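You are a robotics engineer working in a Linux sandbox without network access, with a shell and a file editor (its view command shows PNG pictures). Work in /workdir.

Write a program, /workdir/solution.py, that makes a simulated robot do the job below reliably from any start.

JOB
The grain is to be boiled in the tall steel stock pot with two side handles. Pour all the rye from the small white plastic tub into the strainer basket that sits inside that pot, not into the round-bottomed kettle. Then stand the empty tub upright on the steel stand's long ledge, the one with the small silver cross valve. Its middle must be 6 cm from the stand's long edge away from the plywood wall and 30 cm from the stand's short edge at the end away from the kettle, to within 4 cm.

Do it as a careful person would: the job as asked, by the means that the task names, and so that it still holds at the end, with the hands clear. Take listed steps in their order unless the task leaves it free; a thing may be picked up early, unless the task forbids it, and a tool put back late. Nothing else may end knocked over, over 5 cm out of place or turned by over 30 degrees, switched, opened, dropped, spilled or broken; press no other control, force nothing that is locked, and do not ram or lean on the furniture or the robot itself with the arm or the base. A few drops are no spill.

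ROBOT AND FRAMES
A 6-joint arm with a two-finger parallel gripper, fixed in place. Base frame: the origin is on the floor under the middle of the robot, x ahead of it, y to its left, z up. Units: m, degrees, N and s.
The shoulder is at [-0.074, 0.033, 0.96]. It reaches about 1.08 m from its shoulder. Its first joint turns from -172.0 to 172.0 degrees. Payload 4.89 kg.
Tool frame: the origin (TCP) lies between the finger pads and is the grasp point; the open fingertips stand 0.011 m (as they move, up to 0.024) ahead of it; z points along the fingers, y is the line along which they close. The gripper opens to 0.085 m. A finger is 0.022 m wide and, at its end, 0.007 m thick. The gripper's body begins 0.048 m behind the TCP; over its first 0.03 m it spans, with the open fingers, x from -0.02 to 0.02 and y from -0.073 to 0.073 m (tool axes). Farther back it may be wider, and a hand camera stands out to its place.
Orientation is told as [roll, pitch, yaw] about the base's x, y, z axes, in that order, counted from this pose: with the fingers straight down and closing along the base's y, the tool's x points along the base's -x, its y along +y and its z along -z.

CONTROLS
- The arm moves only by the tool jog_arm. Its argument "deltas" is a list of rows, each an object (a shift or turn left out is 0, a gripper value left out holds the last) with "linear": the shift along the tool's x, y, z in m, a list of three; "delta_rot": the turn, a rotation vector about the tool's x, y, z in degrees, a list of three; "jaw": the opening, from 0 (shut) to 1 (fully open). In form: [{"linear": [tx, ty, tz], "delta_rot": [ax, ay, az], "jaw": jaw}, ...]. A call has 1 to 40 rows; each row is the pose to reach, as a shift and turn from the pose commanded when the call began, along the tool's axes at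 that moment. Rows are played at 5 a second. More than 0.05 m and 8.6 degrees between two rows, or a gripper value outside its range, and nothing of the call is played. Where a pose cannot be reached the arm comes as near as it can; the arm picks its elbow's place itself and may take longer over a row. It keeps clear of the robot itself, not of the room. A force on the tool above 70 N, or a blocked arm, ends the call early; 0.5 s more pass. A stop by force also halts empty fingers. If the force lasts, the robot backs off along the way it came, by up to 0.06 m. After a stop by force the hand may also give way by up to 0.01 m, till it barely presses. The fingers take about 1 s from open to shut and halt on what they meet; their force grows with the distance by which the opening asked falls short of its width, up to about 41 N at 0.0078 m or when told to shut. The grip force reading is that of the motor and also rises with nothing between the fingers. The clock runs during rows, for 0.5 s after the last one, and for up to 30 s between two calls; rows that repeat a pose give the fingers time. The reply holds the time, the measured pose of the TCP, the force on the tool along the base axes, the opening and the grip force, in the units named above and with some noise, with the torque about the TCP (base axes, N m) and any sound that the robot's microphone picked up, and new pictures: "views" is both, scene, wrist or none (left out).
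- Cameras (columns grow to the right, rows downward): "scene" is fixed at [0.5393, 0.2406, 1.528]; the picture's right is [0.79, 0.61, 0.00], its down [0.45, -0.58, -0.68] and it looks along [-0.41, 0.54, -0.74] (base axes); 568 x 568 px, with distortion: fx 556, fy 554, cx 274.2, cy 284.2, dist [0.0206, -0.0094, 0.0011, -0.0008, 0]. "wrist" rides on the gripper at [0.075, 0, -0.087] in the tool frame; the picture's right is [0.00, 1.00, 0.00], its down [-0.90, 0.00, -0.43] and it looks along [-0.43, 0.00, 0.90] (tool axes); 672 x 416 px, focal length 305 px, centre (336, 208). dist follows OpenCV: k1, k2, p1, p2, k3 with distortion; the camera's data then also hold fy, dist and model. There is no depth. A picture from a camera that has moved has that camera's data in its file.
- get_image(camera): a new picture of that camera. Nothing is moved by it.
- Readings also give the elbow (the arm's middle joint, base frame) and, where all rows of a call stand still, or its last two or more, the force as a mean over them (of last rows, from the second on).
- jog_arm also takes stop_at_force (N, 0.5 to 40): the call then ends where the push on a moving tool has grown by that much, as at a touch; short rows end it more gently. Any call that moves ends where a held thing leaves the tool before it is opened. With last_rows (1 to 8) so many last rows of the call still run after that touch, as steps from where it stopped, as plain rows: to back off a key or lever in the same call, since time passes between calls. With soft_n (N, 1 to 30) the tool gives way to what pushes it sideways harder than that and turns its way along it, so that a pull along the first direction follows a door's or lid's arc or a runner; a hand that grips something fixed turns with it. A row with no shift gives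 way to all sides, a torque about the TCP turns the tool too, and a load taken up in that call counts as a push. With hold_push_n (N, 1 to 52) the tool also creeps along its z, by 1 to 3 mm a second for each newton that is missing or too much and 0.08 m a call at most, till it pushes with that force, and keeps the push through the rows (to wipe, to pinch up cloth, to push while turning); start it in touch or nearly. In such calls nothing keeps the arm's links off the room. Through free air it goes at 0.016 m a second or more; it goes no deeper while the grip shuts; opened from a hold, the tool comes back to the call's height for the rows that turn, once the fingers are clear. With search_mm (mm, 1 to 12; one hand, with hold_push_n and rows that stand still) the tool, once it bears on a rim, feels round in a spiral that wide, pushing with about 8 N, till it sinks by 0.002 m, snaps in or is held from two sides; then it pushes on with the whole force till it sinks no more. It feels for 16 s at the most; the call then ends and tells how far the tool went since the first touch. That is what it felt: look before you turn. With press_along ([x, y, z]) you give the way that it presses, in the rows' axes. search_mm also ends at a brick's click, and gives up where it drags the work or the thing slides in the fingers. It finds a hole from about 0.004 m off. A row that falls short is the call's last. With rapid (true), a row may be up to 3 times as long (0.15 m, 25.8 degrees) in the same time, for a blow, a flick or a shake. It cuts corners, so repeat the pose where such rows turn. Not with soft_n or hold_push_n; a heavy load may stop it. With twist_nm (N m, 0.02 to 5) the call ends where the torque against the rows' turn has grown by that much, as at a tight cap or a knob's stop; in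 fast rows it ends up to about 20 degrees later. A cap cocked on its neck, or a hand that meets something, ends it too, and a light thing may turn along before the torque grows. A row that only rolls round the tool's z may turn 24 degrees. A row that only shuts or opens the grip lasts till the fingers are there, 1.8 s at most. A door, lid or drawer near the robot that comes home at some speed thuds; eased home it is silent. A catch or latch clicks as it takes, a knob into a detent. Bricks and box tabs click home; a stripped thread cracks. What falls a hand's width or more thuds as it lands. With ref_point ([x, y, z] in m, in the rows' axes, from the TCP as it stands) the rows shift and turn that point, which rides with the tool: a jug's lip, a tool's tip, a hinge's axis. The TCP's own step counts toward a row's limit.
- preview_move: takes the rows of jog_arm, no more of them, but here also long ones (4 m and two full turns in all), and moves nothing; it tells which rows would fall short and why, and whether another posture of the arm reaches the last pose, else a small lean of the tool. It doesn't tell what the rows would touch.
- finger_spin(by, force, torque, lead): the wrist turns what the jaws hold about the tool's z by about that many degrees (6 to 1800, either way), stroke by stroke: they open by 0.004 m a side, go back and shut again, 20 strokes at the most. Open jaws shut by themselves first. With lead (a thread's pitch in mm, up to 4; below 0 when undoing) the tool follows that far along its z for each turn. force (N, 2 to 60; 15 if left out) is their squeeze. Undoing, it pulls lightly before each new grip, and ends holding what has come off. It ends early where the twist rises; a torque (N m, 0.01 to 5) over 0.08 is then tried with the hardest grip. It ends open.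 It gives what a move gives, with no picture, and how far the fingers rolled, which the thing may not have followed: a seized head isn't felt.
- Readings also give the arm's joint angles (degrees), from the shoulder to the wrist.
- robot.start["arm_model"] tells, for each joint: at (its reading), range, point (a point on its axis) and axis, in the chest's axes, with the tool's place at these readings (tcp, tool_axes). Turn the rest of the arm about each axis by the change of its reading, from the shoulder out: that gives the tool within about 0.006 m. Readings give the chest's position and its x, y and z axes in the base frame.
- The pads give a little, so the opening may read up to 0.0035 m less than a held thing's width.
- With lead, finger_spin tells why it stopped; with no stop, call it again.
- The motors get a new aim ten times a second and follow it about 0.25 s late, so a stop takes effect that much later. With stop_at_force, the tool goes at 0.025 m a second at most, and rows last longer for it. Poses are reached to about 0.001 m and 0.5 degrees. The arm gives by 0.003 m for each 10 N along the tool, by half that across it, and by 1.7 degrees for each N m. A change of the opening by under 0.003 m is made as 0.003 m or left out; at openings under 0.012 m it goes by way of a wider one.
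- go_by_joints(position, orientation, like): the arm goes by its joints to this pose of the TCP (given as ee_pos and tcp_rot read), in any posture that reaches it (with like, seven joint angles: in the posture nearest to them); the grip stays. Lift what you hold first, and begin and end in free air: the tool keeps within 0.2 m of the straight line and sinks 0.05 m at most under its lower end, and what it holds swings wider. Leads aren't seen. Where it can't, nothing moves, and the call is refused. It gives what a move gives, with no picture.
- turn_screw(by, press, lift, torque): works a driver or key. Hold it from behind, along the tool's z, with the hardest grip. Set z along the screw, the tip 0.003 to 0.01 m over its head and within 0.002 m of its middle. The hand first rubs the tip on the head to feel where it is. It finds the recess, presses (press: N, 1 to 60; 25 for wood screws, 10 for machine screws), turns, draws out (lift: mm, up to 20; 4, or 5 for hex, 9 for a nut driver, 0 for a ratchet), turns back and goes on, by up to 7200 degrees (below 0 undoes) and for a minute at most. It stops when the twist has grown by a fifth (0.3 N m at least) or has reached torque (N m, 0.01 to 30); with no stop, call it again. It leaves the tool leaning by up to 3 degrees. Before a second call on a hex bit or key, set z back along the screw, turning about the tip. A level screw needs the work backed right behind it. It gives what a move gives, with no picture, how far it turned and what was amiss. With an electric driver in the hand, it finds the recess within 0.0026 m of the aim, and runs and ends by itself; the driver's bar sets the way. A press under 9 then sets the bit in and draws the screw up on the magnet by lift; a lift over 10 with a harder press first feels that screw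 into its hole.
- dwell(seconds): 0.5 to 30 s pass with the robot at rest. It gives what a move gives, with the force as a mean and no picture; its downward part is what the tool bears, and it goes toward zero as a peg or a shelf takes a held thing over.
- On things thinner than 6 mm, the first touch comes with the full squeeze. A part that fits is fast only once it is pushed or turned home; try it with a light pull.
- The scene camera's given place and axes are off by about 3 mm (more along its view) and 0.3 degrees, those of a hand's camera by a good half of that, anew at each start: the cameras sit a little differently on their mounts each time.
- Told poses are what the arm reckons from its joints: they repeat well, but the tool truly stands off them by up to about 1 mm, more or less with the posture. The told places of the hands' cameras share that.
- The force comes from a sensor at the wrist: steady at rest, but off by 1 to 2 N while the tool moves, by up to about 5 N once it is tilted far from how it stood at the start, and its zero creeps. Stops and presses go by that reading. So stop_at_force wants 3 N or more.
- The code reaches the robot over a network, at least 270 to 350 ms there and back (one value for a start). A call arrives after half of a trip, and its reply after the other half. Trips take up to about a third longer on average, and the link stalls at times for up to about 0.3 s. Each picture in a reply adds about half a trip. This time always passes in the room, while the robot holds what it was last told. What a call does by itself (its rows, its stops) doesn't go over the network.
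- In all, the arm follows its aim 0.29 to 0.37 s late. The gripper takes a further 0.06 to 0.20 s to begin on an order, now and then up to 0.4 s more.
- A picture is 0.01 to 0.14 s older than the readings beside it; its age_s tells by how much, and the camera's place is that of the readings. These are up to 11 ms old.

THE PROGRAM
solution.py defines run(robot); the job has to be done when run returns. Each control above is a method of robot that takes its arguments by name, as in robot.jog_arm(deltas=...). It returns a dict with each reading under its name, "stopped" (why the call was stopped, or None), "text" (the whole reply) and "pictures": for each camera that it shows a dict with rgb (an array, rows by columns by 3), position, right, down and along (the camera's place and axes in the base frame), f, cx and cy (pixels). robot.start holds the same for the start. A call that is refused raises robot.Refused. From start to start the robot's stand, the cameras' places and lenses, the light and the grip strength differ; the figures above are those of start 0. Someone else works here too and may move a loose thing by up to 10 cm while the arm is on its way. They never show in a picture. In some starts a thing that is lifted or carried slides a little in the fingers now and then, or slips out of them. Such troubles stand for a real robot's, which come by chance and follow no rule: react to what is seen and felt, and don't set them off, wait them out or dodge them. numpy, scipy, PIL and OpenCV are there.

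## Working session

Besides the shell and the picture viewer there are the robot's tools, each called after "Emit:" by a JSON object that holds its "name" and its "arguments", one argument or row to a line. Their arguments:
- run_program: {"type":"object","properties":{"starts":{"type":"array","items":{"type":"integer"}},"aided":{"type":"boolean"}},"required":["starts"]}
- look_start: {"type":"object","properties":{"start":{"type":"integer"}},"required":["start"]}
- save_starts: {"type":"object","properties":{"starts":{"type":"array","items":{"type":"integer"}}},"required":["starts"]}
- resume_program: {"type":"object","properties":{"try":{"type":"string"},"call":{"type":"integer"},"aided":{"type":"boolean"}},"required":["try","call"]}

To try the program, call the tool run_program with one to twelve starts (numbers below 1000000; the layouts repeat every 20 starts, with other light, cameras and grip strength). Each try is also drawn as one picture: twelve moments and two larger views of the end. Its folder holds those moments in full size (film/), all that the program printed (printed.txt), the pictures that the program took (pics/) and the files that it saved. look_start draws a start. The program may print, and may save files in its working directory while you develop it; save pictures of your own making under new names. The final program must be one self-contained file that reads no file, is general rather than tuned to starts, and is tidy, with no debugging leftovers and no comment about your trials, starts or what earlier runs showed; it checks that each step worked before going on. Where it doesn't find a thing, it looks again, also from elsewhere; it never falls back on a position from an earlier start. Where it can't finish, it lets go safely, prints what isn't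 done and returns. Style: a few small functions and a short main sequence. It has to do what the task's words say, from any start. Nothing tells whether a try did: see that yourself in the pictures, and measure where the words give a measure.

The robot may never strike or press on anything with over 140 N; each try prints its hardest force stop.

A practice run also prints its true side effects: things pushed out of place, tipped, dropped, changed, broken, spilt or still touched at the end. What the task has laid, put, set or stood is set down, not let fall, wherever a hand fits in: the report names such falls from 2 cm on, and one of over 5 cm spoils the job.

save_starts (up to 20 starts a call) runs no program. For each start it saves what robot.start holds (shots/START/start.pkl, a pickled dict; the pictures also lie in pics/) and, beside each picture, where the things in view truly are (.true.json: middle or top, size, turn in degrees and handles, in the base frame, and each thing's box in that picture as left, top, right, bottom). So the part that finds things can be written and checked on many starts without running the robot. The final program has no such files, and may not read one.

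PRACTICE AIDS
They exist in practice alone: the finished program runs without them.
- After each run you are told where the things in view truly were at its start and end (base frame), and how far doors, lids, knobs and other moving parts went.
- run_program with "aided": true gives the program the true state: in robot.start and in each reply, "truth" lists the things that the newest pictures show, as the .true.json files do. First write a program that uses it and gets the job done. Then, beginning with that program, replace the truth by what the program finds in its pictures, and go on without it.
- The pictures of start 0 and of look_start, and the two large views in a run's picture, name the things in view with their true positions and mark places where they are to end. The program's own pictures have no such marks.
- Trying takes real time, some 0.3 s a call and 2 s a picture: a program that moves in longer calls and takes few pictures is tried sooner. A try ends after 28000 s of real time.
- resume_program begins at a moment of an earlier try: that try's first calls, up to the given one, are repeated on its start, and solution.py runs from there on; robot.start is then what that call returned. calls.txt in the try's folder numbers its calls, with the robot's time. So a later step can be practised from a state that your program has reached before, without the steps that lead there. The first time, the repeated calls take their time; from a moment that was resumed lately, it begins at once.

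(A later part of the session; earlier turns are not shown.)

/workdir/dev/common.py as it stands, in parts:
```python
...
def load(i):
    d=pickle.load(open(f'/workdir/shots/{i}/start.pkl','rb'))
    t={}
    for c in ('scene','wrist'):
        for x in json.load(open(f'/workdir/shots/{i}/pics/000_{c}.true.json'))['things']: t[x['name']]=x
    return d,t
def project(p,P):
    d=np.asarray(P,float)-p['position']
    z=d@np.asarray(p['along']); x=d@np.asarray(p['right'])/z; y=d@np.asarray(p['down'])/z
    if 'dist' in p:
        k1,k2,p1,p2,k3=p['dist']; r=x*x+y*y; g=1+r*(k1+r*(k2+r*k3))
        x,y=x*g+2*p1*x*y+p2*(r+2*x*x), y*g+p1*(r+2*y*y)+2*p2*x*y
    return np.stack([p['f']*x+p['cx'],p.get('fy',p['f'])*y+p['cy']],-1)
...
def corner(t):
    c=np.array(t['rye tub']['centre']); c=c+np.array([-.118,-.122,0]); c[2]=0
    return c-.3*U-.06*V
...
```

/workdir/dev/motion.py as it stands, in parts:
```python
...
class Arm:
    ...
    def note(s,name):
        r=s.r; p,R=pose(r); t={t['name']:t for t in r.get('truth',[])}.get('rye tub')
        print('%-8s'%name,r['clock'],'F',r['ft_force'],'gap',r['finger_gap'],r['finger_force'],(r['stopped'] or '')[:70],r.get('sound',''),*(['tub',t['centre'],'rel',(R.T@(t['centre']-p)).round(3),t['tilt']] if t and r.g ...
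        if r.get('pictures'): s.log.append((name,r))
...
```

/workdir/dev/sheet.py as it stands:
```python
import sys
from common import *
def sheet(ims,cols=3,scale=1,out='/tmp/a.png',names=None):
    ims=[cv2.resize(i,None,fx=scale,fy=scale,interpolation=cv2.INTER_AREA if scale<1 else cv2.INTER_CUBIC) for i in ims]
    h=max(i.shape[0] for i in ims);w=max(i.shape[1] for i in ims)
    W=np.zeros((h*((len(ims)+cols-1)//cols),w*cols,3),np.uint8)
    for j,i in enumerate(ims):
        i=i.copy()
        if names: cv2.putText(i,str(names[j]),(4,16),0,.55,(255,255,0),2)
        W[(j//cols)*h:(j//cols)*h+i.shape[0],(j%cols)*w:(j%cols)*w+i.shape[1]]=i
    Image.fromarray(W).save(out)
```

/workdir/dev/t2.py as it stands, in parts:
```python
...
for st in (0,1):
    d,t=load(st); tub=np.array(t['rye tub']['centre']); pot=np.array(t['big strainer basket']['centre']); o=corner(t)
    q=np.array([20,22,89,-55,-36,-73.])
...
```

View /tmp/a.png

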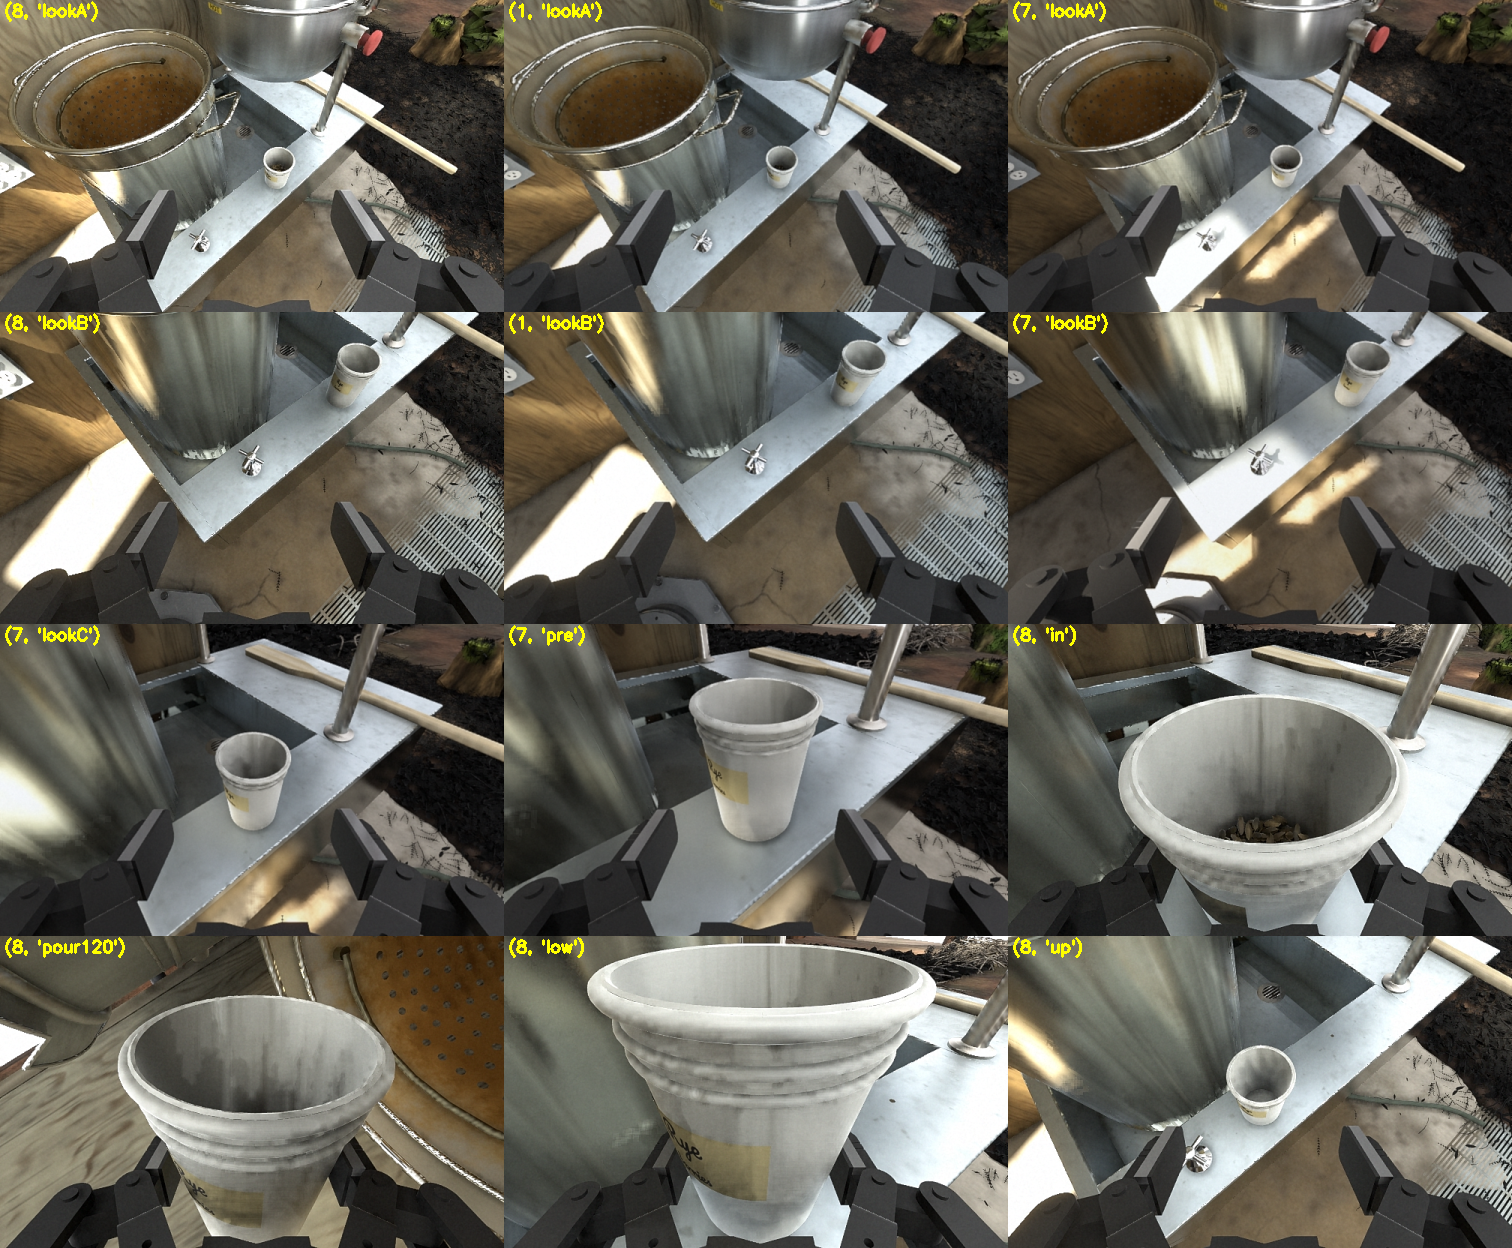

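```bash
cd /workdir/dev; cat > vision.py <<'E'
import itertools

import cv2
import numpy as np
from scipy.spatial.transform import Rotation

UP = np.array([0.0, 0.0, 1.0])

# Shapes of the things (m).
LEDGE_Z, LEDGE_WIDTH, END_WIDTH, TROUGH_END = 0.452, 0.127, 0.027, 0.708
POT_RINGS = ((0.198, 0.0), (0.188, 0.0), (0.178, -0.028))  # radius, height from the rim
POT_Z = 0.800
TUB_HEIGHT = 0.120
TUB_BEAD = (0.0395, 0.057, 0.003)  # the rolled rim: radius, height from the middle, thickness
TUB_MOUTH = (0.0375, 0.060)
TUB_WALL = ((0.029, -0.058), (0.038, 0.035))


def unit(v):
    return v / np.linalg.norm(v, axis=-1, keepdims=True)


def heading(degrees):
    a = np.radians(degrees)
    return np.stack([np.cos(a), np.sin(a), np.zeros_like(a)], -1)


class View:
    """A picture that tells how well outlines in the room lie on its edges."""

    def __init__(self, picture):
        self.picture = picture
        self.rgb = np.asarray(picture["rgb"])
        self.eye = np.asarray(picture["position"], float)
        self.axes = np.array([picture[k] for k in ("right", "down", "along")], float)
        self.fields = {0: self.edge_field()}

    def edge_field(self):
        """Thin edges as doubled-angle vectors, at most 1 long."""
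        tone = cv2.GaussianBlur(np.log(self.rgb.astype(np.float32) + 30), (0, 0), 0.9)
        gx, gy = (cv2.Sobel(tone, -1, *d, scale=1 / 8) for d in ((1, 0), (0, 1)))
        field = (gx * gx - gy * gy).mean(2) + 2j * (gx * gy).mean(2)
        size, angle = np.sqrt(np.abs(field)), np.angle(field) / 2
        rows, cols = np.indices(size.shape, dtype=np.float32)
        crest = np.ones(size.shape, bool)
        for s in (-1, 1):
            crest &= size >= cv2.remap(size, cols + s * np.cos(angle), rows + s * np.sin(angle), cv2.INTER_LINEAR)
        weight = crest * size ** 2 / (size ** 2 + 0.012 ** 2)
        return np.dstack([weight * np.cos(2 * angle), weight * np.sin(2 * angle)]).astype(np.float32)

    def project(self, points):
        p, local = self.picture, (points - self.eye) @ self.axes.T
        depth = np.maximum(local[..., 2], 1e-3)
        x, y = np.clip(local[..., 0] / depth, -1.5, 1.5), np.clip(local[..., 1] / depth, -1.5, 1.5)
        if p.get("dist") is not None:
            k1, k2, p1, p2, k3 = p["dist"]
            r = x * x + y * y
            gain = 1 + r * (k1 + r * (k2 + r * k3))
            x, y = x * gain + 2 * p1 * x * y + p2 * (r + 2 * x * x), y * gain + 2 * p2 * x * y + p1 * (r + 2 * y * y)
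        return (p["f"] * x + p["cx"]).astype(np.float32), (p.get("fy", p["f"]) * y + p["cy"]).astype(np.float32)

    def support(self, points, tangents, blur):
        """For each point, about 1 where an edge runs through it along its tangent and about 0 elsewhere."""
        if blur not in self.fields:
            self.fields[blur] = cv2.GaussianBlur(self.fields[0], (0, 0), blur) * np.sqrt(2 * np.pi) * blur
        x, y = self.project(points)
        x1, y1 = self.project(points + 0.001 * tangents)
        dx, dy = x1 - x, y1 - y
        field = cv2.remap(self.fields[blur], x, y, cv2.INTER_LINEAR)
        along = (field[..., 0] * (dy * dy - dx * dx) - field[..., 1] * 2 * dx * dy) / (dx * dx + dy * dy + 1e-9)
        return np.clip(along, -0.3, 1)


def score(outline, poses, views, blur):
    """The mean edge support of an outline at each of the poses."""
    poses = np.atleast_2d(poses)
    parts = np.array_split(poses, len(poses) // 2000 + 1)
    return np.concatenate([np.mean([v.support(*outline(p, v.eye), blur).mean(1) for v in views], 0) for p in parts])


def grid(*ranges):
    return np.stack(np.meshgrid(*ranges, indexing="ij"), -1).reshape(-1, len(ranges))


def refine(outline, pose, steps, views, blurs):
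    """Climb to the best pose nearby, halving the steps as the edges get sharper."""
    moves = grid(*[(0, -s, s) if s else (0,) for s in steps])
    for blur in blurs:
        for _ in range(12):
            scores = score(outline, pose + moves, views, blur)
            pose = pose + moves[scores.argmax()]
            if scores.argmax() == 0:
                break
        moves = moves / 2
    return pose, float(scores.max())


def search(outline, poses, steps, views, blurs, tries=8):
    """Refine the few best distinct poses of a set; return the winner and its score."""
    scores, found = score(outline, poses, views, blurs[0]), []
    for _ in range(tries):
        best = poses[scores.argmax()]
        found.append(refine(outline, best, steps, views, blurs))
        scores[np.all(np.abs(poses - best) <= 4.1 * np.abs(steps), 1)] = -np.inf
    return max(found, key=lambda f: f[1])


def pot_outline(poses, eye):
    """The rims of the pot and its basket; a pose is the middle of the pot's rim."""
    out = heading(np.arange(0, 360, 7.5))
    points = np.concatenate([r * out + z * UP for r, z in POT_RINGS])
    return poses[:, None] + points, np.tile(np.cross(UP, out), (len(POT_RINGS), 1))


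def stand_outline(poses, eye):
    """The edges of the stand's top; a pose is its outer corner and the heading of its long edge."""
    edges = (((0, 0), (0.9, 0), 40), ((0, 0), (0, 0.45), 30),
             ((END_WIDTH, LEDGE_WIDTH), (TROUGH_END, LEDGE_WIDTH), 30),
             ((END_WIDTH, LEDGE_WIDTH), (END_WIDTH, 0.45), 14), ((TROUGH_END, LEDGE_WIDTH), (TROUGH_END, 0.45), 14))
    flat = np.concatenate([np.linspace(a, b, n) for a, b, n in edges])
    ways = np.concatenate([np.tile(unit(np.subtract(b, a)), (n, 1)) for a, b, n in edges])
    frame = np.stack([heading(poses[:, 3]), heading(poses[:, 3] + 90)], 1)
    return poses[:, None, :3] + flat @ frame, ways @ frame


def tub_outline(poses, eye):
    """The tub's rim, sides and foot; a pose is its middle and the x and y parts of its axis."""
    middle = poses[:, None, :3]
    axis = unit(np.c_[poses[:, 3:], np.ones(len(poses))])[:, None]
    sight = eye - middle
    height = (sight * axis).sum(-1, keepdims=True)
    reach = np.linalg.norm(sight - height * axis, axis=-1, keepdims=True) + 1e-9
    near = (sight - height * axis) / reach

    def around(angles):
        return np.cos(angles) * near + np.sin(angles) * np.cross(axis, near)

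    (r0, h0), (r1, h1) = TUB_WALL
    out = around(np.linspace(0, 2 * np.pi, 40, endpoint=False)[:, None])
    way = np.cross(axis, out)
    bead = middle + TUB_BEAD[0] * out + TUB_BEAD[1] * axis
    parts = [(bead + TUB_BEAD[2] * unit(np.cross(way, eye - bead)), way),
             (middle + TUB_MOUTH[0] * out + TUB_MOUTH[1] * axis, way)]
    limb = np.arccos(np.clip((r0 + (height - h0) * (r1 - r0) / (h1 - h0)) / reach, -1, 1))
    share = np.linspace(0, 1, 12)[:, None]
    for side in (around(limb), around(-limb)):
        foot, top = middle + r0 * side + h0 * axis, middle + r1 * side + h1 * axis
        parts.append((foot + share * (top - foot), unit(top - foot) * np.ones_like(share)))
    front = around(limb * (2 * share - 1) * 0.85)
    parts.append((middle + r0 * front + h0 * axis, np.cross(axis, front)))
    return tuple(np.concatenate(p, 1) for p in zip(*parts))
E
cat > cal.py <<'E'
from sheet import *
import vision as vz, sys
from scipy.optimize import minimize
logs={s:dict(pickle.load(open(f'../runs/005_start{s}/log.pkl','rb'))) for s in range(1,13)}
def truth(r,n): return {t['name']:t for t in r['truth']}[n]
def draw(v,outline,pose,scale=1):
    im=cv2.resize(v.rgb,None,fx=scale,fy=scale,interpolation=cv2.INTER_CUBIC); x,y=v.project(outline(np.atleast_2d(pose),v.eye)[0])
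    for a,b in zip(x[0],y[0]): cv2.circle(im,(int(round((a+.5)*scale-.5)),int(round((b+.5)*scale-.5))),1,(255,0,0),-1)
    return im
if __name__=='__main__':
    r=logs[3]; ims=[]
    for n in ('pre','in'):
        v=vz.View(r[n]['pictures']['wrist']); ims.append(draw(v,vz.tub_outline,np.r_[truth(r[n],'rye tub')['centre'],0,0]))
    v=vz.View(r['lookA']['pictures']['wrist']); ims.append(draw(v,vz.pot_outline,np.r_[truth(r['lookA'],'big strainer basket')['centre'][:2],.8]))
    v=vz.View(r['in']['pictures']['wrist']); ims.append(np.repeat((np.linalg.norm(v.fields[0],axis=2)*255).astype(np.uint8)[...,None],3,2))
    sheet(ims,cols=2)
E
python3 cal.py
```

```text
(no output)
```

View /tmp/a.png

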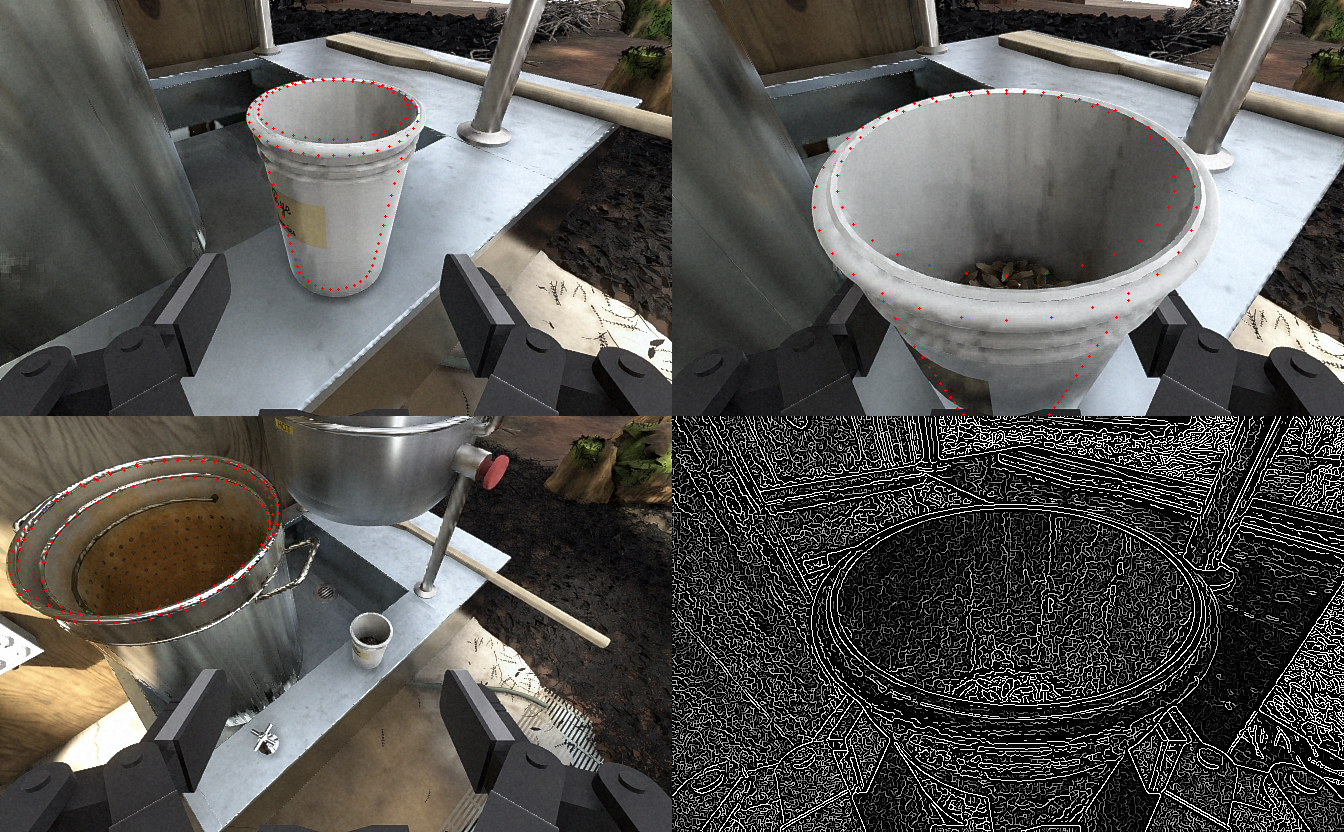

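```bash
cd /workdir/dev; sed -i 's/unit(np.cross(way, eye - bead))/unit(np.cross(eye - bead, way))/; s/weight = crest \* size \*\* 2 \/ (size \*\* 2 + 0.012 \*\* 2)/weight = crest * size ** 2 \/ (size ** 2 + 0.025 ** 2)/' vision.py
python3 - <<'E'
import numpy as np
o=np.array([1.,0,0]); a=np.array([0,0,1.]); way=np.cross(a,o); e=np.array([0,0,1.])
print(np.cross(way,e), np.cross(e,way))
E
cat > cal2.py <<'E'
from cal import *
import copy
D=[]
for s in range(1,13):
    for n in ('lookC','pre','in','away','up','lookB'):
        r=logs[s][n]; D.append([n,vz.View(r['pictures']['wrist']),np.r_[truth(r,'rye tub')['centre'],0,0]])
T=[d[2].copy() for d in D]
def setp(x): vz.TUB_BEAD=tuple(x[:3]); vz.TUB_MOUTH=tuple(x[3:5]); vz.TUB_WALL=((x[5],x[6]),(x[7],.03))
x=np.array([.0405,.057,.003,.0385,.060,.032,-.058,.038]); setp(x)
def tot(x,b): setp(x); return np.mean([vz.score(vz.tub_outline,d[2],[d[1]],b)[0] for d in D])
for it,b in enumerate((3,2,1.5,1,1)):
    for d in D: d[2],_=vz.refine(vz.tub_outline,d[2],(.001,.001,.0005,0,0),[d[1]],(b,b,b))
    for k in range(8):
        c=[x+np.eye(8)[k]*t*b for t in np.arange(-4,5)*.00025]; x=c[int(np.argmax([tot(y,b) for y in c]))]
    print(b,x,tot(x,b))
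for n in ('lookC','pre','in','away','up','lookB'):
    e=np.array([d[2]-t for d,t in zip(D,T) if d[0]==n])[:,:3]; print(n,e.mean(0),e.std(0))
sheet([draw(D[i][1],vz.tub_outline,D[i][2],2)[100:700,400:1000] if D[i][0]!='in' else draw(D[i][1],vz.tub_outline,D[i][2]) for i in (12,13,14)],cols=3,scale=.8)
E
sed -i 's/unit(np.cross(eye - bead, way))/unit(np.cross(way, eye - bead))/' vision.py; time python3 cal2.py
```

```text
[1. 0. 0.] [-1.  0.  0.]
3 [ 0.0398  0.0578  0.003   0.0393  0.0607  0.0335 -0.0573  0.0387] 0.904595563417155
2 [ 0.0398  0.0578  0.003   0.0393  0.0607  0.0335 -0.0553  0.0387] 0.8413846303013409
1.5 [ 0.0398  0.0578  0.003   0.0393  0.0607  0.0335 -0.0537  0.0387] 0.7633092562210749
1 [ 0.0398  0.0578  0.003   0.0393  0.0607  0.0335 -0.0527  0.0387] 0.6319759031035923
1 [ 0.0398  0.0578  0.003   0.0393  0.0607  0.0335 -0.0525  0.0387] 0.6346962674358347
lookC [ 0.0006 -0.0082  0.0093] [0.0014 0.0023 0.0023]
pre [ 0.0005 -0.0057  0.0028] [0.0012 0.0023 0.0018]
in [ 0.0003 -0.0013  0.0014] [0.0014 0.0017 0.0014]
away [ 0.0011 -0.0062  0.0027] [0.0012 0.0024 0.0019]
up [-0.0002 -0.0048  0.0131] [0.0014 0.0022 0.0031]
lookB [-0.0048 -0.0055  0.0052] [0.0021 0.0033 0.004 ]
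real	0m22.065s
user	0m20.356s
sys	0m2.032s
```

View /tmp/a.png

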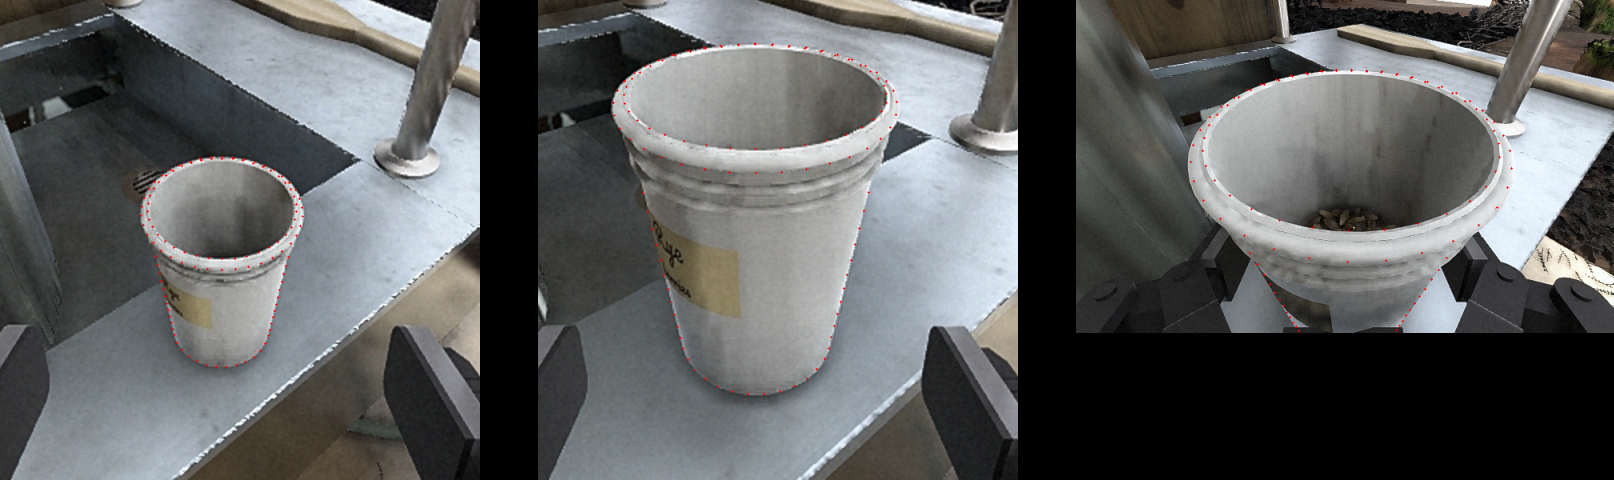

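```bash
cd /workdir/dev; sed -i 's/(.001,.001,.0005,0,0)/(.001,.001,0,0,0)/; s/^x=np.array(.*); setp/x=np.array([.0415,.057,.003,.040,.060,.035,-.057,.040]); setp/; s/for it,b in enumerate((3,2,1.5,1,1))/for it,b in enumerate((2,1.5,1,1,1,1))/; s/t\*b for t in np.arange(-4,5)\*.00025/t*b for t in np.arange(-5,6)*.0002/' cal2.py; python3 cal2.py
cat > cal3.py <<'E'
from cal import *
D=[]
for s in range(1,13):
    for n,c in (('lookA','wrist'),('start','scene'),('start','wrist')):
        r=logs[s][n]; D.append([n,vz.View(r['pictures'][c]),np.r_[truth(r,'big strainer basket')['centre'][:2] if 'big strainer basket' in [t['name'] for t in r['truth']] else (0,0),.8]])
rs=np.arange(.168,.207,.002); zs=np.arange(.008,-.04,-.003)
print('     ',*['%3d'%round(r*1000) for r in rs])
for z in zs:
    row=[]
    for r in rs:
        vz.POT_RINGS=((r,z),); row.append(np.mean([vz.score(vz.pot_outline,d[2],[d[1]],1)[0] for d in D]))
    print('%.3f'%(z+.8),*['%3d'%(100*a) for a in row])
E
python3 cal3.py
```

```text
2 [ 0.0415  0.0574  0.003   0.0404  0.0604  0.035  -0.0582  0.04  ] 0.7978302242202775
1.5 [ 0.0415  0.0574  0.003   0.0404  0.0604  0.035  -0.0576  0.0403] 0.715927483028774
1 [ 0.0417  0.0574  0.003   0.0404  0.0604  0.035  -0.0572  0.0405] 0.5783985619526586
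1 [ 0.0417  0.0574  0.003   0.0404  0.0604  0.035  -0.0572  0.0405] 0.5806047702738909
1 [ 0.0417  0.0574  0.003   0.0404  0.0604  0.035  -0.0572  0.0405] 0.5806047702738909
1 [ 0.0417  0.0574  0.003   0.0404  0.0604  0.035  -0.0572  0.0405] 0.5806047702738909
lookC [-0.0002  0.0014  0.    ] [0.0015 0.0025 0.    ]
pre [0.0003 0.0012 0.    ] [0.0017 0.0033 0.    ]
in [0.0002 0.0015 0.    ] [0.0015 0.0019 0.    ]
away [-0.0004  0.0009  0.    ] [0.0012 0.0031 0.    ]
up [-0.0007  0.0014  0.    ] [0.0014 0.0022 0.    ]
lookB [-0.0012  0.0019  0.    ] [0.0018 0.0037 0.    ]
      168 170 172 174 176 178 180 182 184 186 188 190 192 194 196 198 200 202 204 206
0.808  11  12  13  14  15  18  21  23  25  28  29  33  36  39  41  38  34  30  25  19
0.805  11  10  11  11  13  16  18  21  25  29  31  34  38  40  41  40  39  35  30  22
0.802  12  11  11  11  12  14  16  19  23  27  31  35  39  39  38  39  40  36  32  26
0.799  14  14  13  13  13  14  16  19  21  25  29  33  35  36  37  38  37  35  32  26
0.796  17  17  16  16  17  18  20  21  22  25  26  27  30  33  34  34  33  31  28  25
0.793  19  20  20  20  21  23  24  26  26  25  24  25  27  28  29  29  28  27  25  23
0.790  21  23  24  25  27  28  30  30  29  26  25  24  24  24  24  23  22  22  21  21
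0.787  24  25  27  29  32  33  33  33  32  30  27  24  23  21  20  19  19  18  18  18
0.784  25  29  32  35  36  36  36  36  34  32  29  26  22  20  18  18  17  16  16  16
0.781  26  29  33  38  40  40  39  36  34  32  29  27  24  21  19  17  16  16  15  16
0.778  24  29  34  38  41  42  41  38  35  31  28  26  25  23  21  19  17  17  16  16
0.775  21  26  32  37  40  41  40  38  35  31  29  27  26  24  23  21  19  19  18  18
0.772  18  22  27  31  35  37  37  36  34  31  29  28  27  26  25  23  22  21  20  20
0.769  18  20  23  25  29  32  32  32  30  29  28  28  27  27  25  24  24  24  24  23
0.766  18  19  20  21  24  26  26  27  27  26  26  26  26  27  27  26  26  26  27  27
0.763  18  19  19  19  20  21  21  22  23  24  25  24  24  25  26  27  28  29  29  28
```

```bash
cd /workdir/dev; python3 - <<'E'
s=open('vision.py').read()
s=s.replace("POT_RINGS = ((0.198, 0.0), (0.188, 0.0), (0.178, -0.028))","POT_RINGS = ((0.200, 0.0), (0.193, 0.001), (0.178, -0.024))").replace("POT_Z = 0.800","POT_Z = 0.802")
s=s.replace("(0.0395, 0.057, 0.003)","(0.0415, 0.0574, 0.003)").replace("(0.0375, 0.060)","(0.0402, 0.0604)").replace("((0.029, -0.058), (0.038, 0.035))","((0.0348, -0.057), (0.0403, 0.03))")
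s=s.replace('''    def __init__(self, picture):
        self.picture = picture
        self.rgb = np.asarray(picture["rgb"])
        self.eye = np.asarray(picture["position"], float)
        self.axes = np.array([picture[k] for k in ("right", "down", "along")], float)
''','''    def __init__(self, picture, origin=np.zeros(3), frame=np.eye(3)):
        self.picture = picture
        self.rgb = np.asarray(picture["rgb"])
        self.eye = (np.asarray(picture["position"], float) - origin) @ frame
        self.axes = np.array([picture[k] for k in ("right", "down", "along")], float) @ frame
''')
s+='''

FINGER = [0.0425, 0.0495, 0.011, 0.011, -0.026]


def finger_outline(poses, eye):
    """The edges of the open fingertips in the tool frame; a pose is their apparent shift."""
    inner, outer, half, tip, root = FINGER
    edges = (((half, outer, tip), (half, outer, root), 12), ((half, inner, tip), (half, inner, root), 12),
             ((-half, inner, tip), (-half, inner, root), 12), ((half, inner, tip), (half, outer, tip), 8),
             ((half, inner, tip), (-half, inner, tip), 12), ((half, inner, root), (half, outer, root), 6))
    points = np.concatenate([np.linspace(a, b, n + 2)[1:-1] for a, b, n in edges])
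    ways = np.concatenate([np.tile(unit(np.subtract(b, a)), (n, 1)) for a, b, n in edges])
    return poses[:, None] + np.r_[points, points * (1, -1, 1)], np.r_[ways, ways * (1, -1, 1)]
'''
open('vision.py','w').write(s)
E
cat > cal4.py <<'E'
from cal import *
from motion import pose
NS=('lookA','lookB','lookC','pre')
VS={s:[vz.View(logs[s][n]['pictures']['wrist'],*pose(logs[s][n])) for n in NS] for s in logs}
g=vz.grid(*[np.arange(-.006,.0061,.001)]*3)
x=np.array(vz.FINGER)
for it in range(3):
    off={s:vz.search(vz.finger_outline,g,(.0005,)*3,VS[s],(2,1.5,1),3) for s in logs}
    m=np.mean([o[0] for o in off.values()],0)
    def tot(y): vz.FINGER=y; return np.mean([vz.score(vz.finger_outline,off[s][0],VS[s],1.5)[0] for s in logs])
    for k in range(5):
        c=[x+np.eye(5)[k]*t for t in np.arange(-8,9)*.0002]; x=c[int(np.argmax([tot(y) for y in c]))]
    print(x,tot(x),m)
E_={n:[] for n in ('lookC','pre','in','away')}
for s in logs:
    print(s,off[s][0],'%.2f'%off[s][1],np.std([vz.search(vz.finger_outline,g,(.0005,)*3,[v],(2,1.5,1),3)[0] for v in VS[s]],0))
    for n in E_:
        r=logs[s][n]; v=vz.View(r['pictures']['wrist']); v.eye=v.eye-pose(r)[1]@off[s][0]; t=np.r_[truth(r,'rye tub')['centre'],0,0]
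        E_[n].append((vz.refine(vz.tub_outline,t,(.001,.001,0,0,0),[v],(3,2,1,1))[0]-t)[:3])
for n in E_: print(n,np.mean(E_[n],0),np.std(E_[n],0))
sheet([draw(VS[s][3],vz.finger_outline,off[s][0],2)[470:800,280:1100] for s in (3,7)],cols=2,scale=.9)
E
python3 cal4.py
```

```text
[ 0.0427  0.0493  0.011   0.011  -0.026 ] 0.6521590543298847 [ 0.0004 -0.0001  0.0004]
[ 0.0427  0.0493  0.011   0.0108 -0.026 ] 0.6547082863939014 [ 0.0003 -0.0001  0.0006]
[ 0.0427  0.0493  0.011   0.0108 -0.026 ] 0.6547082863939014 [ 0.0003 -0.0001  0.0006]
1 [ 0.0014 -0.0016 -0.0011] 0.56 [0.0002 0.0001 0.0001]
2 [0.0003 0.0019 0.0021] 0.61 [0.0001 0.0001 0.0002]
3 [-0.0004  0.0005  0.001 ] 0.59 [0.0002 0.0001 0.0001]
4 [ 0.0014 -0.0004 -0.0063] 0.52 [0.0001 0.0002 0.0001]
5 [0.0001 0.0008 0.0011] 0.59 [0.0001 0.0001 0.0002]
6 [-0.0019  0.0004  0.0003] 0.61 [0.     0.0001 0.0001]
7 [ 0.0025 -0.001   0.0025] 0.56 [0.0002 0.0001 0.0009]
8 [-0.0034  0.0019  0.0024] 0.63 [0.0002 0.0001 0.0003]
9 [ 0.0008 -0.0014 -0.0018] 0.59 [0.0001 0.0001 0.0002]
10 [ 0.0029 -0.0005  0.0019] 0.54 [0.0003 0.0001 0.0002]
11 [ 0.0008 -0.0008  0.004 ] 0.57 [0.0002 0.0002 0.0002]
12 [-0.0006 -0.0013  0.0005] 0.63 [0.0001 0.0001 0.0001]
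lookC [0.     0.0004 0.    ] [0.0007 0.0006 0.    ]
pre [ 0.0001 -0.0002  0.    ] [0.0005 0.0006 0.    ]
in [-0.0001 -0.0002  0.    ] [0.0006 0.0006 0.    ]
away [-0.0001 -0.0003  0.    ] [0.0005 0.0005 0.    ]
```

View /tmp/a.png

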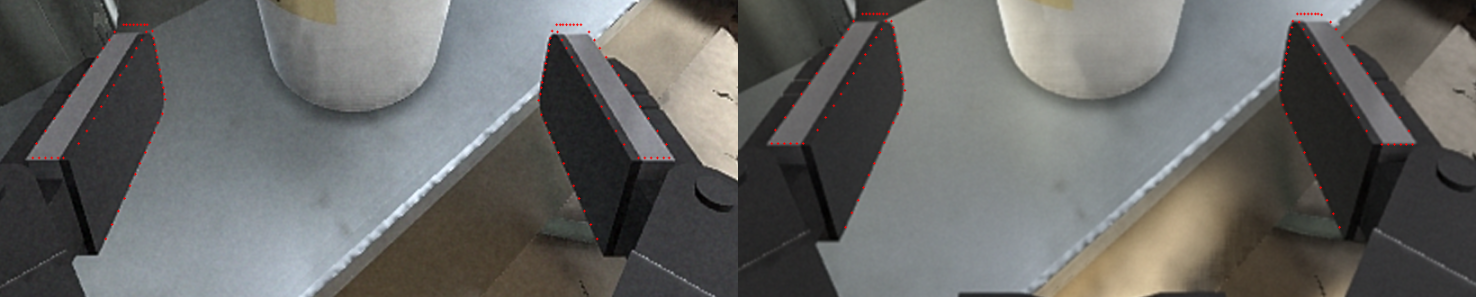

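Emit:
{"name": "save_starts", "arguments": {
  "starts": [101,102,103,104,105,106,107,108,109,110,111,112,113,114,115,116,117,118,119,120]
}}

```text
shots/101: start.pkl, pics/000_scene.true.json, pics/000_wrist.true.json
shots/102: start.pkl, pics/000_scene.true.json, pics/000_wrist.true.json
shots/103: start.pkl, pics/000_scene.true.json, pics/000_wrist.true.json
shots/104: start.pkl, pics/000_scene.true.json, pics/000_wrist.true.json
shots/105: start.pkl, pics/000_scene.true.json, pics/000_wrist.true.json
shots/106: start.pkl, pics/000_scene.true.json, pics/000_wrist.true.json
shots/107: start.pkl, pics/000_scene.true.json, pics/000_wrist.true.json
shots/108: start.pkl, pics/000_scene.true.json, pics/000_wrist.true.json
shots/109: start.pkl, pics/000_scene.true.json, pics/000_wrist.true.json
shots/110: start.pkl, pics/000_scene.true.json, pics/000_wrist.true.json
shots/111: start.pkl, pics/000_scene.true.json, pics/000_wrist.true.json
shots/112: start.pkl, pics/000_scene.true.json, pics/000_wrist.true.json
shots/113: start.pkl, pics/000_scene.true.json, pics/000_wrist.true.json
shots/114: start.pkl, pics/000_scene.true.json, pics/000_wrist.true.json
shots/115: start.pkl, pics/000_scene.true.json, pics/000_wrist.true.json
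shots/116: start.pkl, pics/000_scene.true.json, pics/000_wrist.true.json
shots/117: start.pkl, pics/000_scene.true.json, pics/000_wrist.true.json
shots/118: start.pkl, pics/000_scene.true.json, pics/000_wrist.true.json
shots/119: start.pkl, pics/000_scene.true.json, pics/000_wrist.true.json
shots/120: start.pkl, pics/000_scene.true.json, pics/000_wrist.true.json
```

```bash
cd /workdir/dev; python3 - <<'E'
s=open('vision.py').read()
s=s.replace("FINGER = [0.0425, 0.0495, 0.011, 0.011, -0.026]","FINGER = (0.0427, 0.0493, 0.011, 0.011, -0.026)").replace("((half, inner, tip), (half, outer, tip), 8)","((half, inner, tip - 0.002), (half, outer, tip - 0.002), 8)")
s+='''

def find_pot(views):
    span = np.arange(-1.1, 1.1, 0.012)
    return search(pot_outline, grid(span, span, [POT_Z]), (0.006, 0.006, 0), views, (3, 2, 1.5))


def find_stand(views, pot):
    """The stand in whose trough the pot stands."""
    u, v, turn = grid(np.arange(0.16, 0.58, 0.012), np.arange(0.26, 0.46, 0.012), np.arange(0, 360, 2.5)).T
    corners = pot * (1, 1, 0) + LEDGE_Z * UP - u[:, None] * heading(turn) - v[:, None] * heading(turn + 90)
    return search(stand_outline, np.c_[corners, turn], (0.005, 0.005, 0, 0.8), views, (3, 2, 1.5, 1), 12)


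def on_stand(stand, u, v, height=0.0):
    """The point u along the ledge from the stand's corner, v in toward the wall and so high above it."""
    return stand[:3] + np.multiply.outer(u, heading(stand[3])) + np.multiply.outer(v, heading(stand[3] + 90)) + height * UP


def find_tub(views, stand):
    u, v = grid(np.arange(0, 1.0, 0.006), np.arange(0, 0.2, 0.006)).T
    poses = np.c_[on_stand(stand, u, v, TUB_HEIGHT / 2), 0 * u, 0 * u]
    return search(tub_outline, poses, (0.003, 0.003, 0, 0, 0), views, (2, 1.5, 1))
'''
open('vision.py','w').write(s)
E
cat > t3.py <<'E'
from common import *
import vision as vz, time, os, sys
res=[]
for i in sorted(map(int,os.listdir('../shots'))):
    d,t=load(i); t0=time.time(); o=corner(t)
    vs=[vz.View(d['pictures'][c]) for c in sys.argv[1:]]
    pot,a=vz.find_pot(vs); st,b=vz.find_stand(vs,pot); tub,c=vz.find_tub(vs,st)
    e=[np.linalg.norm((pot-t['big strainer basket']['centre'])[:2]),a,np.linalg.norm((st[:3]-o)[:2]),st[3]-45,b,np.linalg.norm(tub[:3]-t['rye tub']['centre']),c,time.time()-t0]
    res.append(e)
    if e[0]>.025 or e[2]>.03 or e[5]>.025: print(i,np.array(e))
print(np.min(res,0),np.median(res,0),np.max(res,0),sep='\n')
E
(python3 t3.py scene > /tmp/o1 &  python3 t3.py scene wrist > /tmp/o2; wait); cat /tmp/o1; echo; cat /tmp/o2
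```

```text
21 [0.0005 0.8743 0.0861 0.     0.3828 0.006  0.4642 3.0133]
23 [0.011  0.8099 0.0057 0.1    0.4615 0.2733 0.5352 3.8438]
25 [  0.0007   0.667    0.6995 296.7      0.2492   0.5034   0.204    3.7843]
[ 0.0005  0.5483  0.0002 -0.6     0.2492  0.0011  0.204   2.6917]
[0.0063 0.8227 0.0076 0.05   0.5498 0.0061 0.7023 3.4793]
[  0.0186   0.897    0.6995 296.7      0.7415   0.5034   0.8129   4.2547]

21 [  0.0016   0.7853   0.6718 269.8      0.3151   0.5372   0.2407   4.8858]
[ 0.0005  0.2797  0.0004 -1.3     0.2592  0.0001  0.2407  3.8879]
[ 0.0052  0.5211  0.0043 -0.      0.3932  0.0043  0.5075  5.4944]
[  0.0169   0.7987   0.6718 269.8      0.5343   0.5372   0.7871   7.4251]
```

```bash
cd /workdir/dev; python3 -c "
from cal import *
ims=[]
for i in (21,23,25):
    d,t=load(i); v=vz.View(d['pictures']['scene']); ims.append(draw(v,vz.stand_outline,np.r_[corner(t)[:2],.452,45]))
sheet(ims,scale=.8)"
```

```text
(no output)
```

View /tmp/a.png

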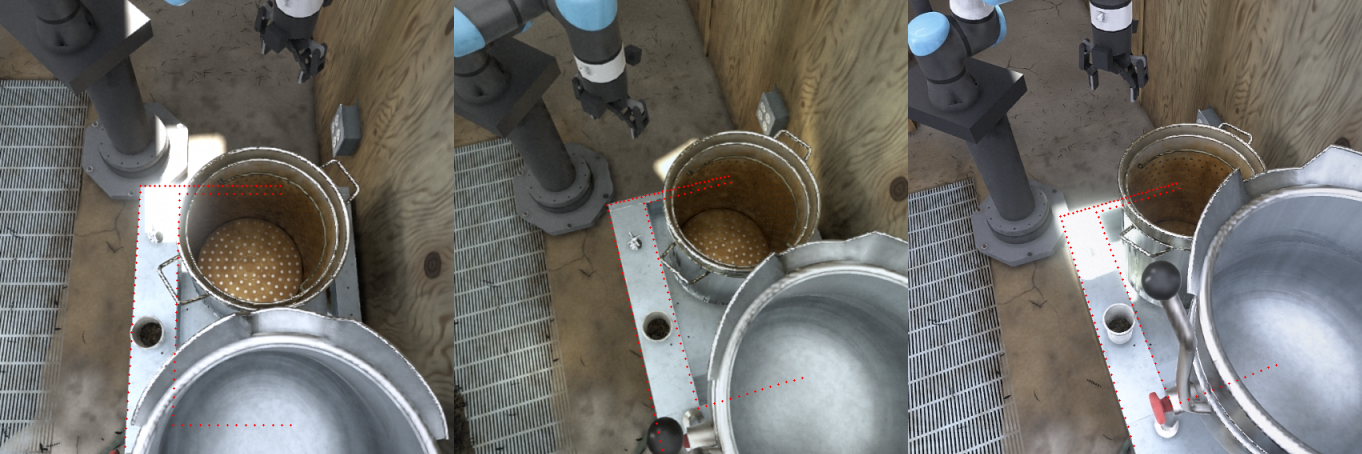

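```bash
cd /workdir/dev; cat > t4.py <<'E'
from cal import *
np.set_printoptions(precision=3)
R=[]
for s in logs:
    d,t=load(s); o=corner(t); L=logs[s]
    A,B,C,P=[vz.View(L[n]['pictures']['wrist']) for n in ('lookA','lookB','lookC','pre')]; S=vz.View(d['pictures']['scene'])
    pot,a=vz.find_pot([A])
    span=np.arange(-1.1,1.1,.012); g=vz.grid(span,span,[.802]); g=g[np.linalg.norm(g-pot,axis=1)>.1]
    fa=vz.search(vz.pot_outline,g,(.006,.006,0),[A],(3,2,1.5))[1]; fs=vz.search(vz.pot_outline,g,(.006,.006,0),[S],(3,2,1.5))[1]
    st,b=vz.find_stand([A],pot)
    u,v,turn=vz.grid(np.arange(.16,.58,.012),np.arange(.26,.46,.012),np.r_[0:30:2.5,60:360:2.5]).T
    cs=pot*(1,1,0)+.452*Z-u[:,None]*vz.heading(turn)-v[:,None]*vz.heading(turn+90)
    fb=vz.search(vz.stand_outline,np.c_[cs,turn],(.005,.005,0,.8),[A],(3,2,1.5,1),12)[1]
    st2,b2=vz.refine(vz.stand_outline,st,(.004,.004,.004,.5),[A,B],(3,2,1.5,1))
    row=[np.linalg.norm((pot-t['big strainer basket']['centre'])[:2]),a,fa,fs,np.linalg.norm((st[:3]-o)[:2]),b,fb,(st2[:3]-o)@U,(st2[:3]-o)@V,st2[2],st2[3],vz.score(vz.stand_outline,st2,[B],1)[0]]
    for w in (A,B,C,P):
        tub,c=vz.find_tub([w],np.r_[st2[:2],.452,st2[3]])
        u,v=vz.grid(np.arange(0,1.,.006),np.arange(0,.2,.006)).T; ps=np.c_[vz.on_stand(st2,u,v,.06),0*u,0*u]; ps=ps[np.linalg.norm(ps[:,:3]-t['rye tub']['centre'],axis=1)>.04]
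        row+=[np.linalg.norm(tub[:3]-t['rye tub']['centre']),c,vz.search(vz.tub_outline,ps,(.003,.003,0,0,0),[w],(2,1.5,1))[1]]
    R.append(row)
for n,c in zip('pot_e pot_s pot_falseA pot_falseS st_e st_s st_false u v z th sB A_e A_s A_f B_e B_s B_f C_e C_s C_f P_e P_s P_f'.split(),np.array(R).T): print('%-10s %.4f %.4f %.4f'%(n,c.min(),np.median(c),c.max()))
E
python3 t4.py
```

```text
pot_e      0.0011 0.0043 0.0101
pot_s      0.7651 0.8217 0.8876
pot_falseA 0.3576 0.4053 0.8518
pot_falseS 0.2535 0.6234 0.8803
st_e       0.0022 0.0044 0.0075
st_s       0.5320 0.5826 0.6369
st_false   0.3785 0.4003 0.4150
u          -0.0040 0.0022 0.0051
v          -0.0061 -0.0013 0.0031
z          0.4470 0.4513 0.4550
th         44.8000 45.0000 45.3000
sB         0.6093 0.6554 0.6805
A_e        0.0003 0.0033 0.0089
A_s        0.6108 0.7178 0.7619
A_f        0.2814 0.2924 0.3139
B_e        0.0013 0.0037 0.0081
B_s        0.5391 0.5888 0.6612
B_f        0.1731 0.2112 0.2391
C_e        0.0013 0.0024 0.0060
C_s        0.5616 0.7108 0.7750
C_f        0.2440 0.2806 0.3132
P_e        0.0010 0.0024 0.0079
P_s        0.3525 0.5801 0.6606
P_f        0.2519 0.2752 0.3369
```

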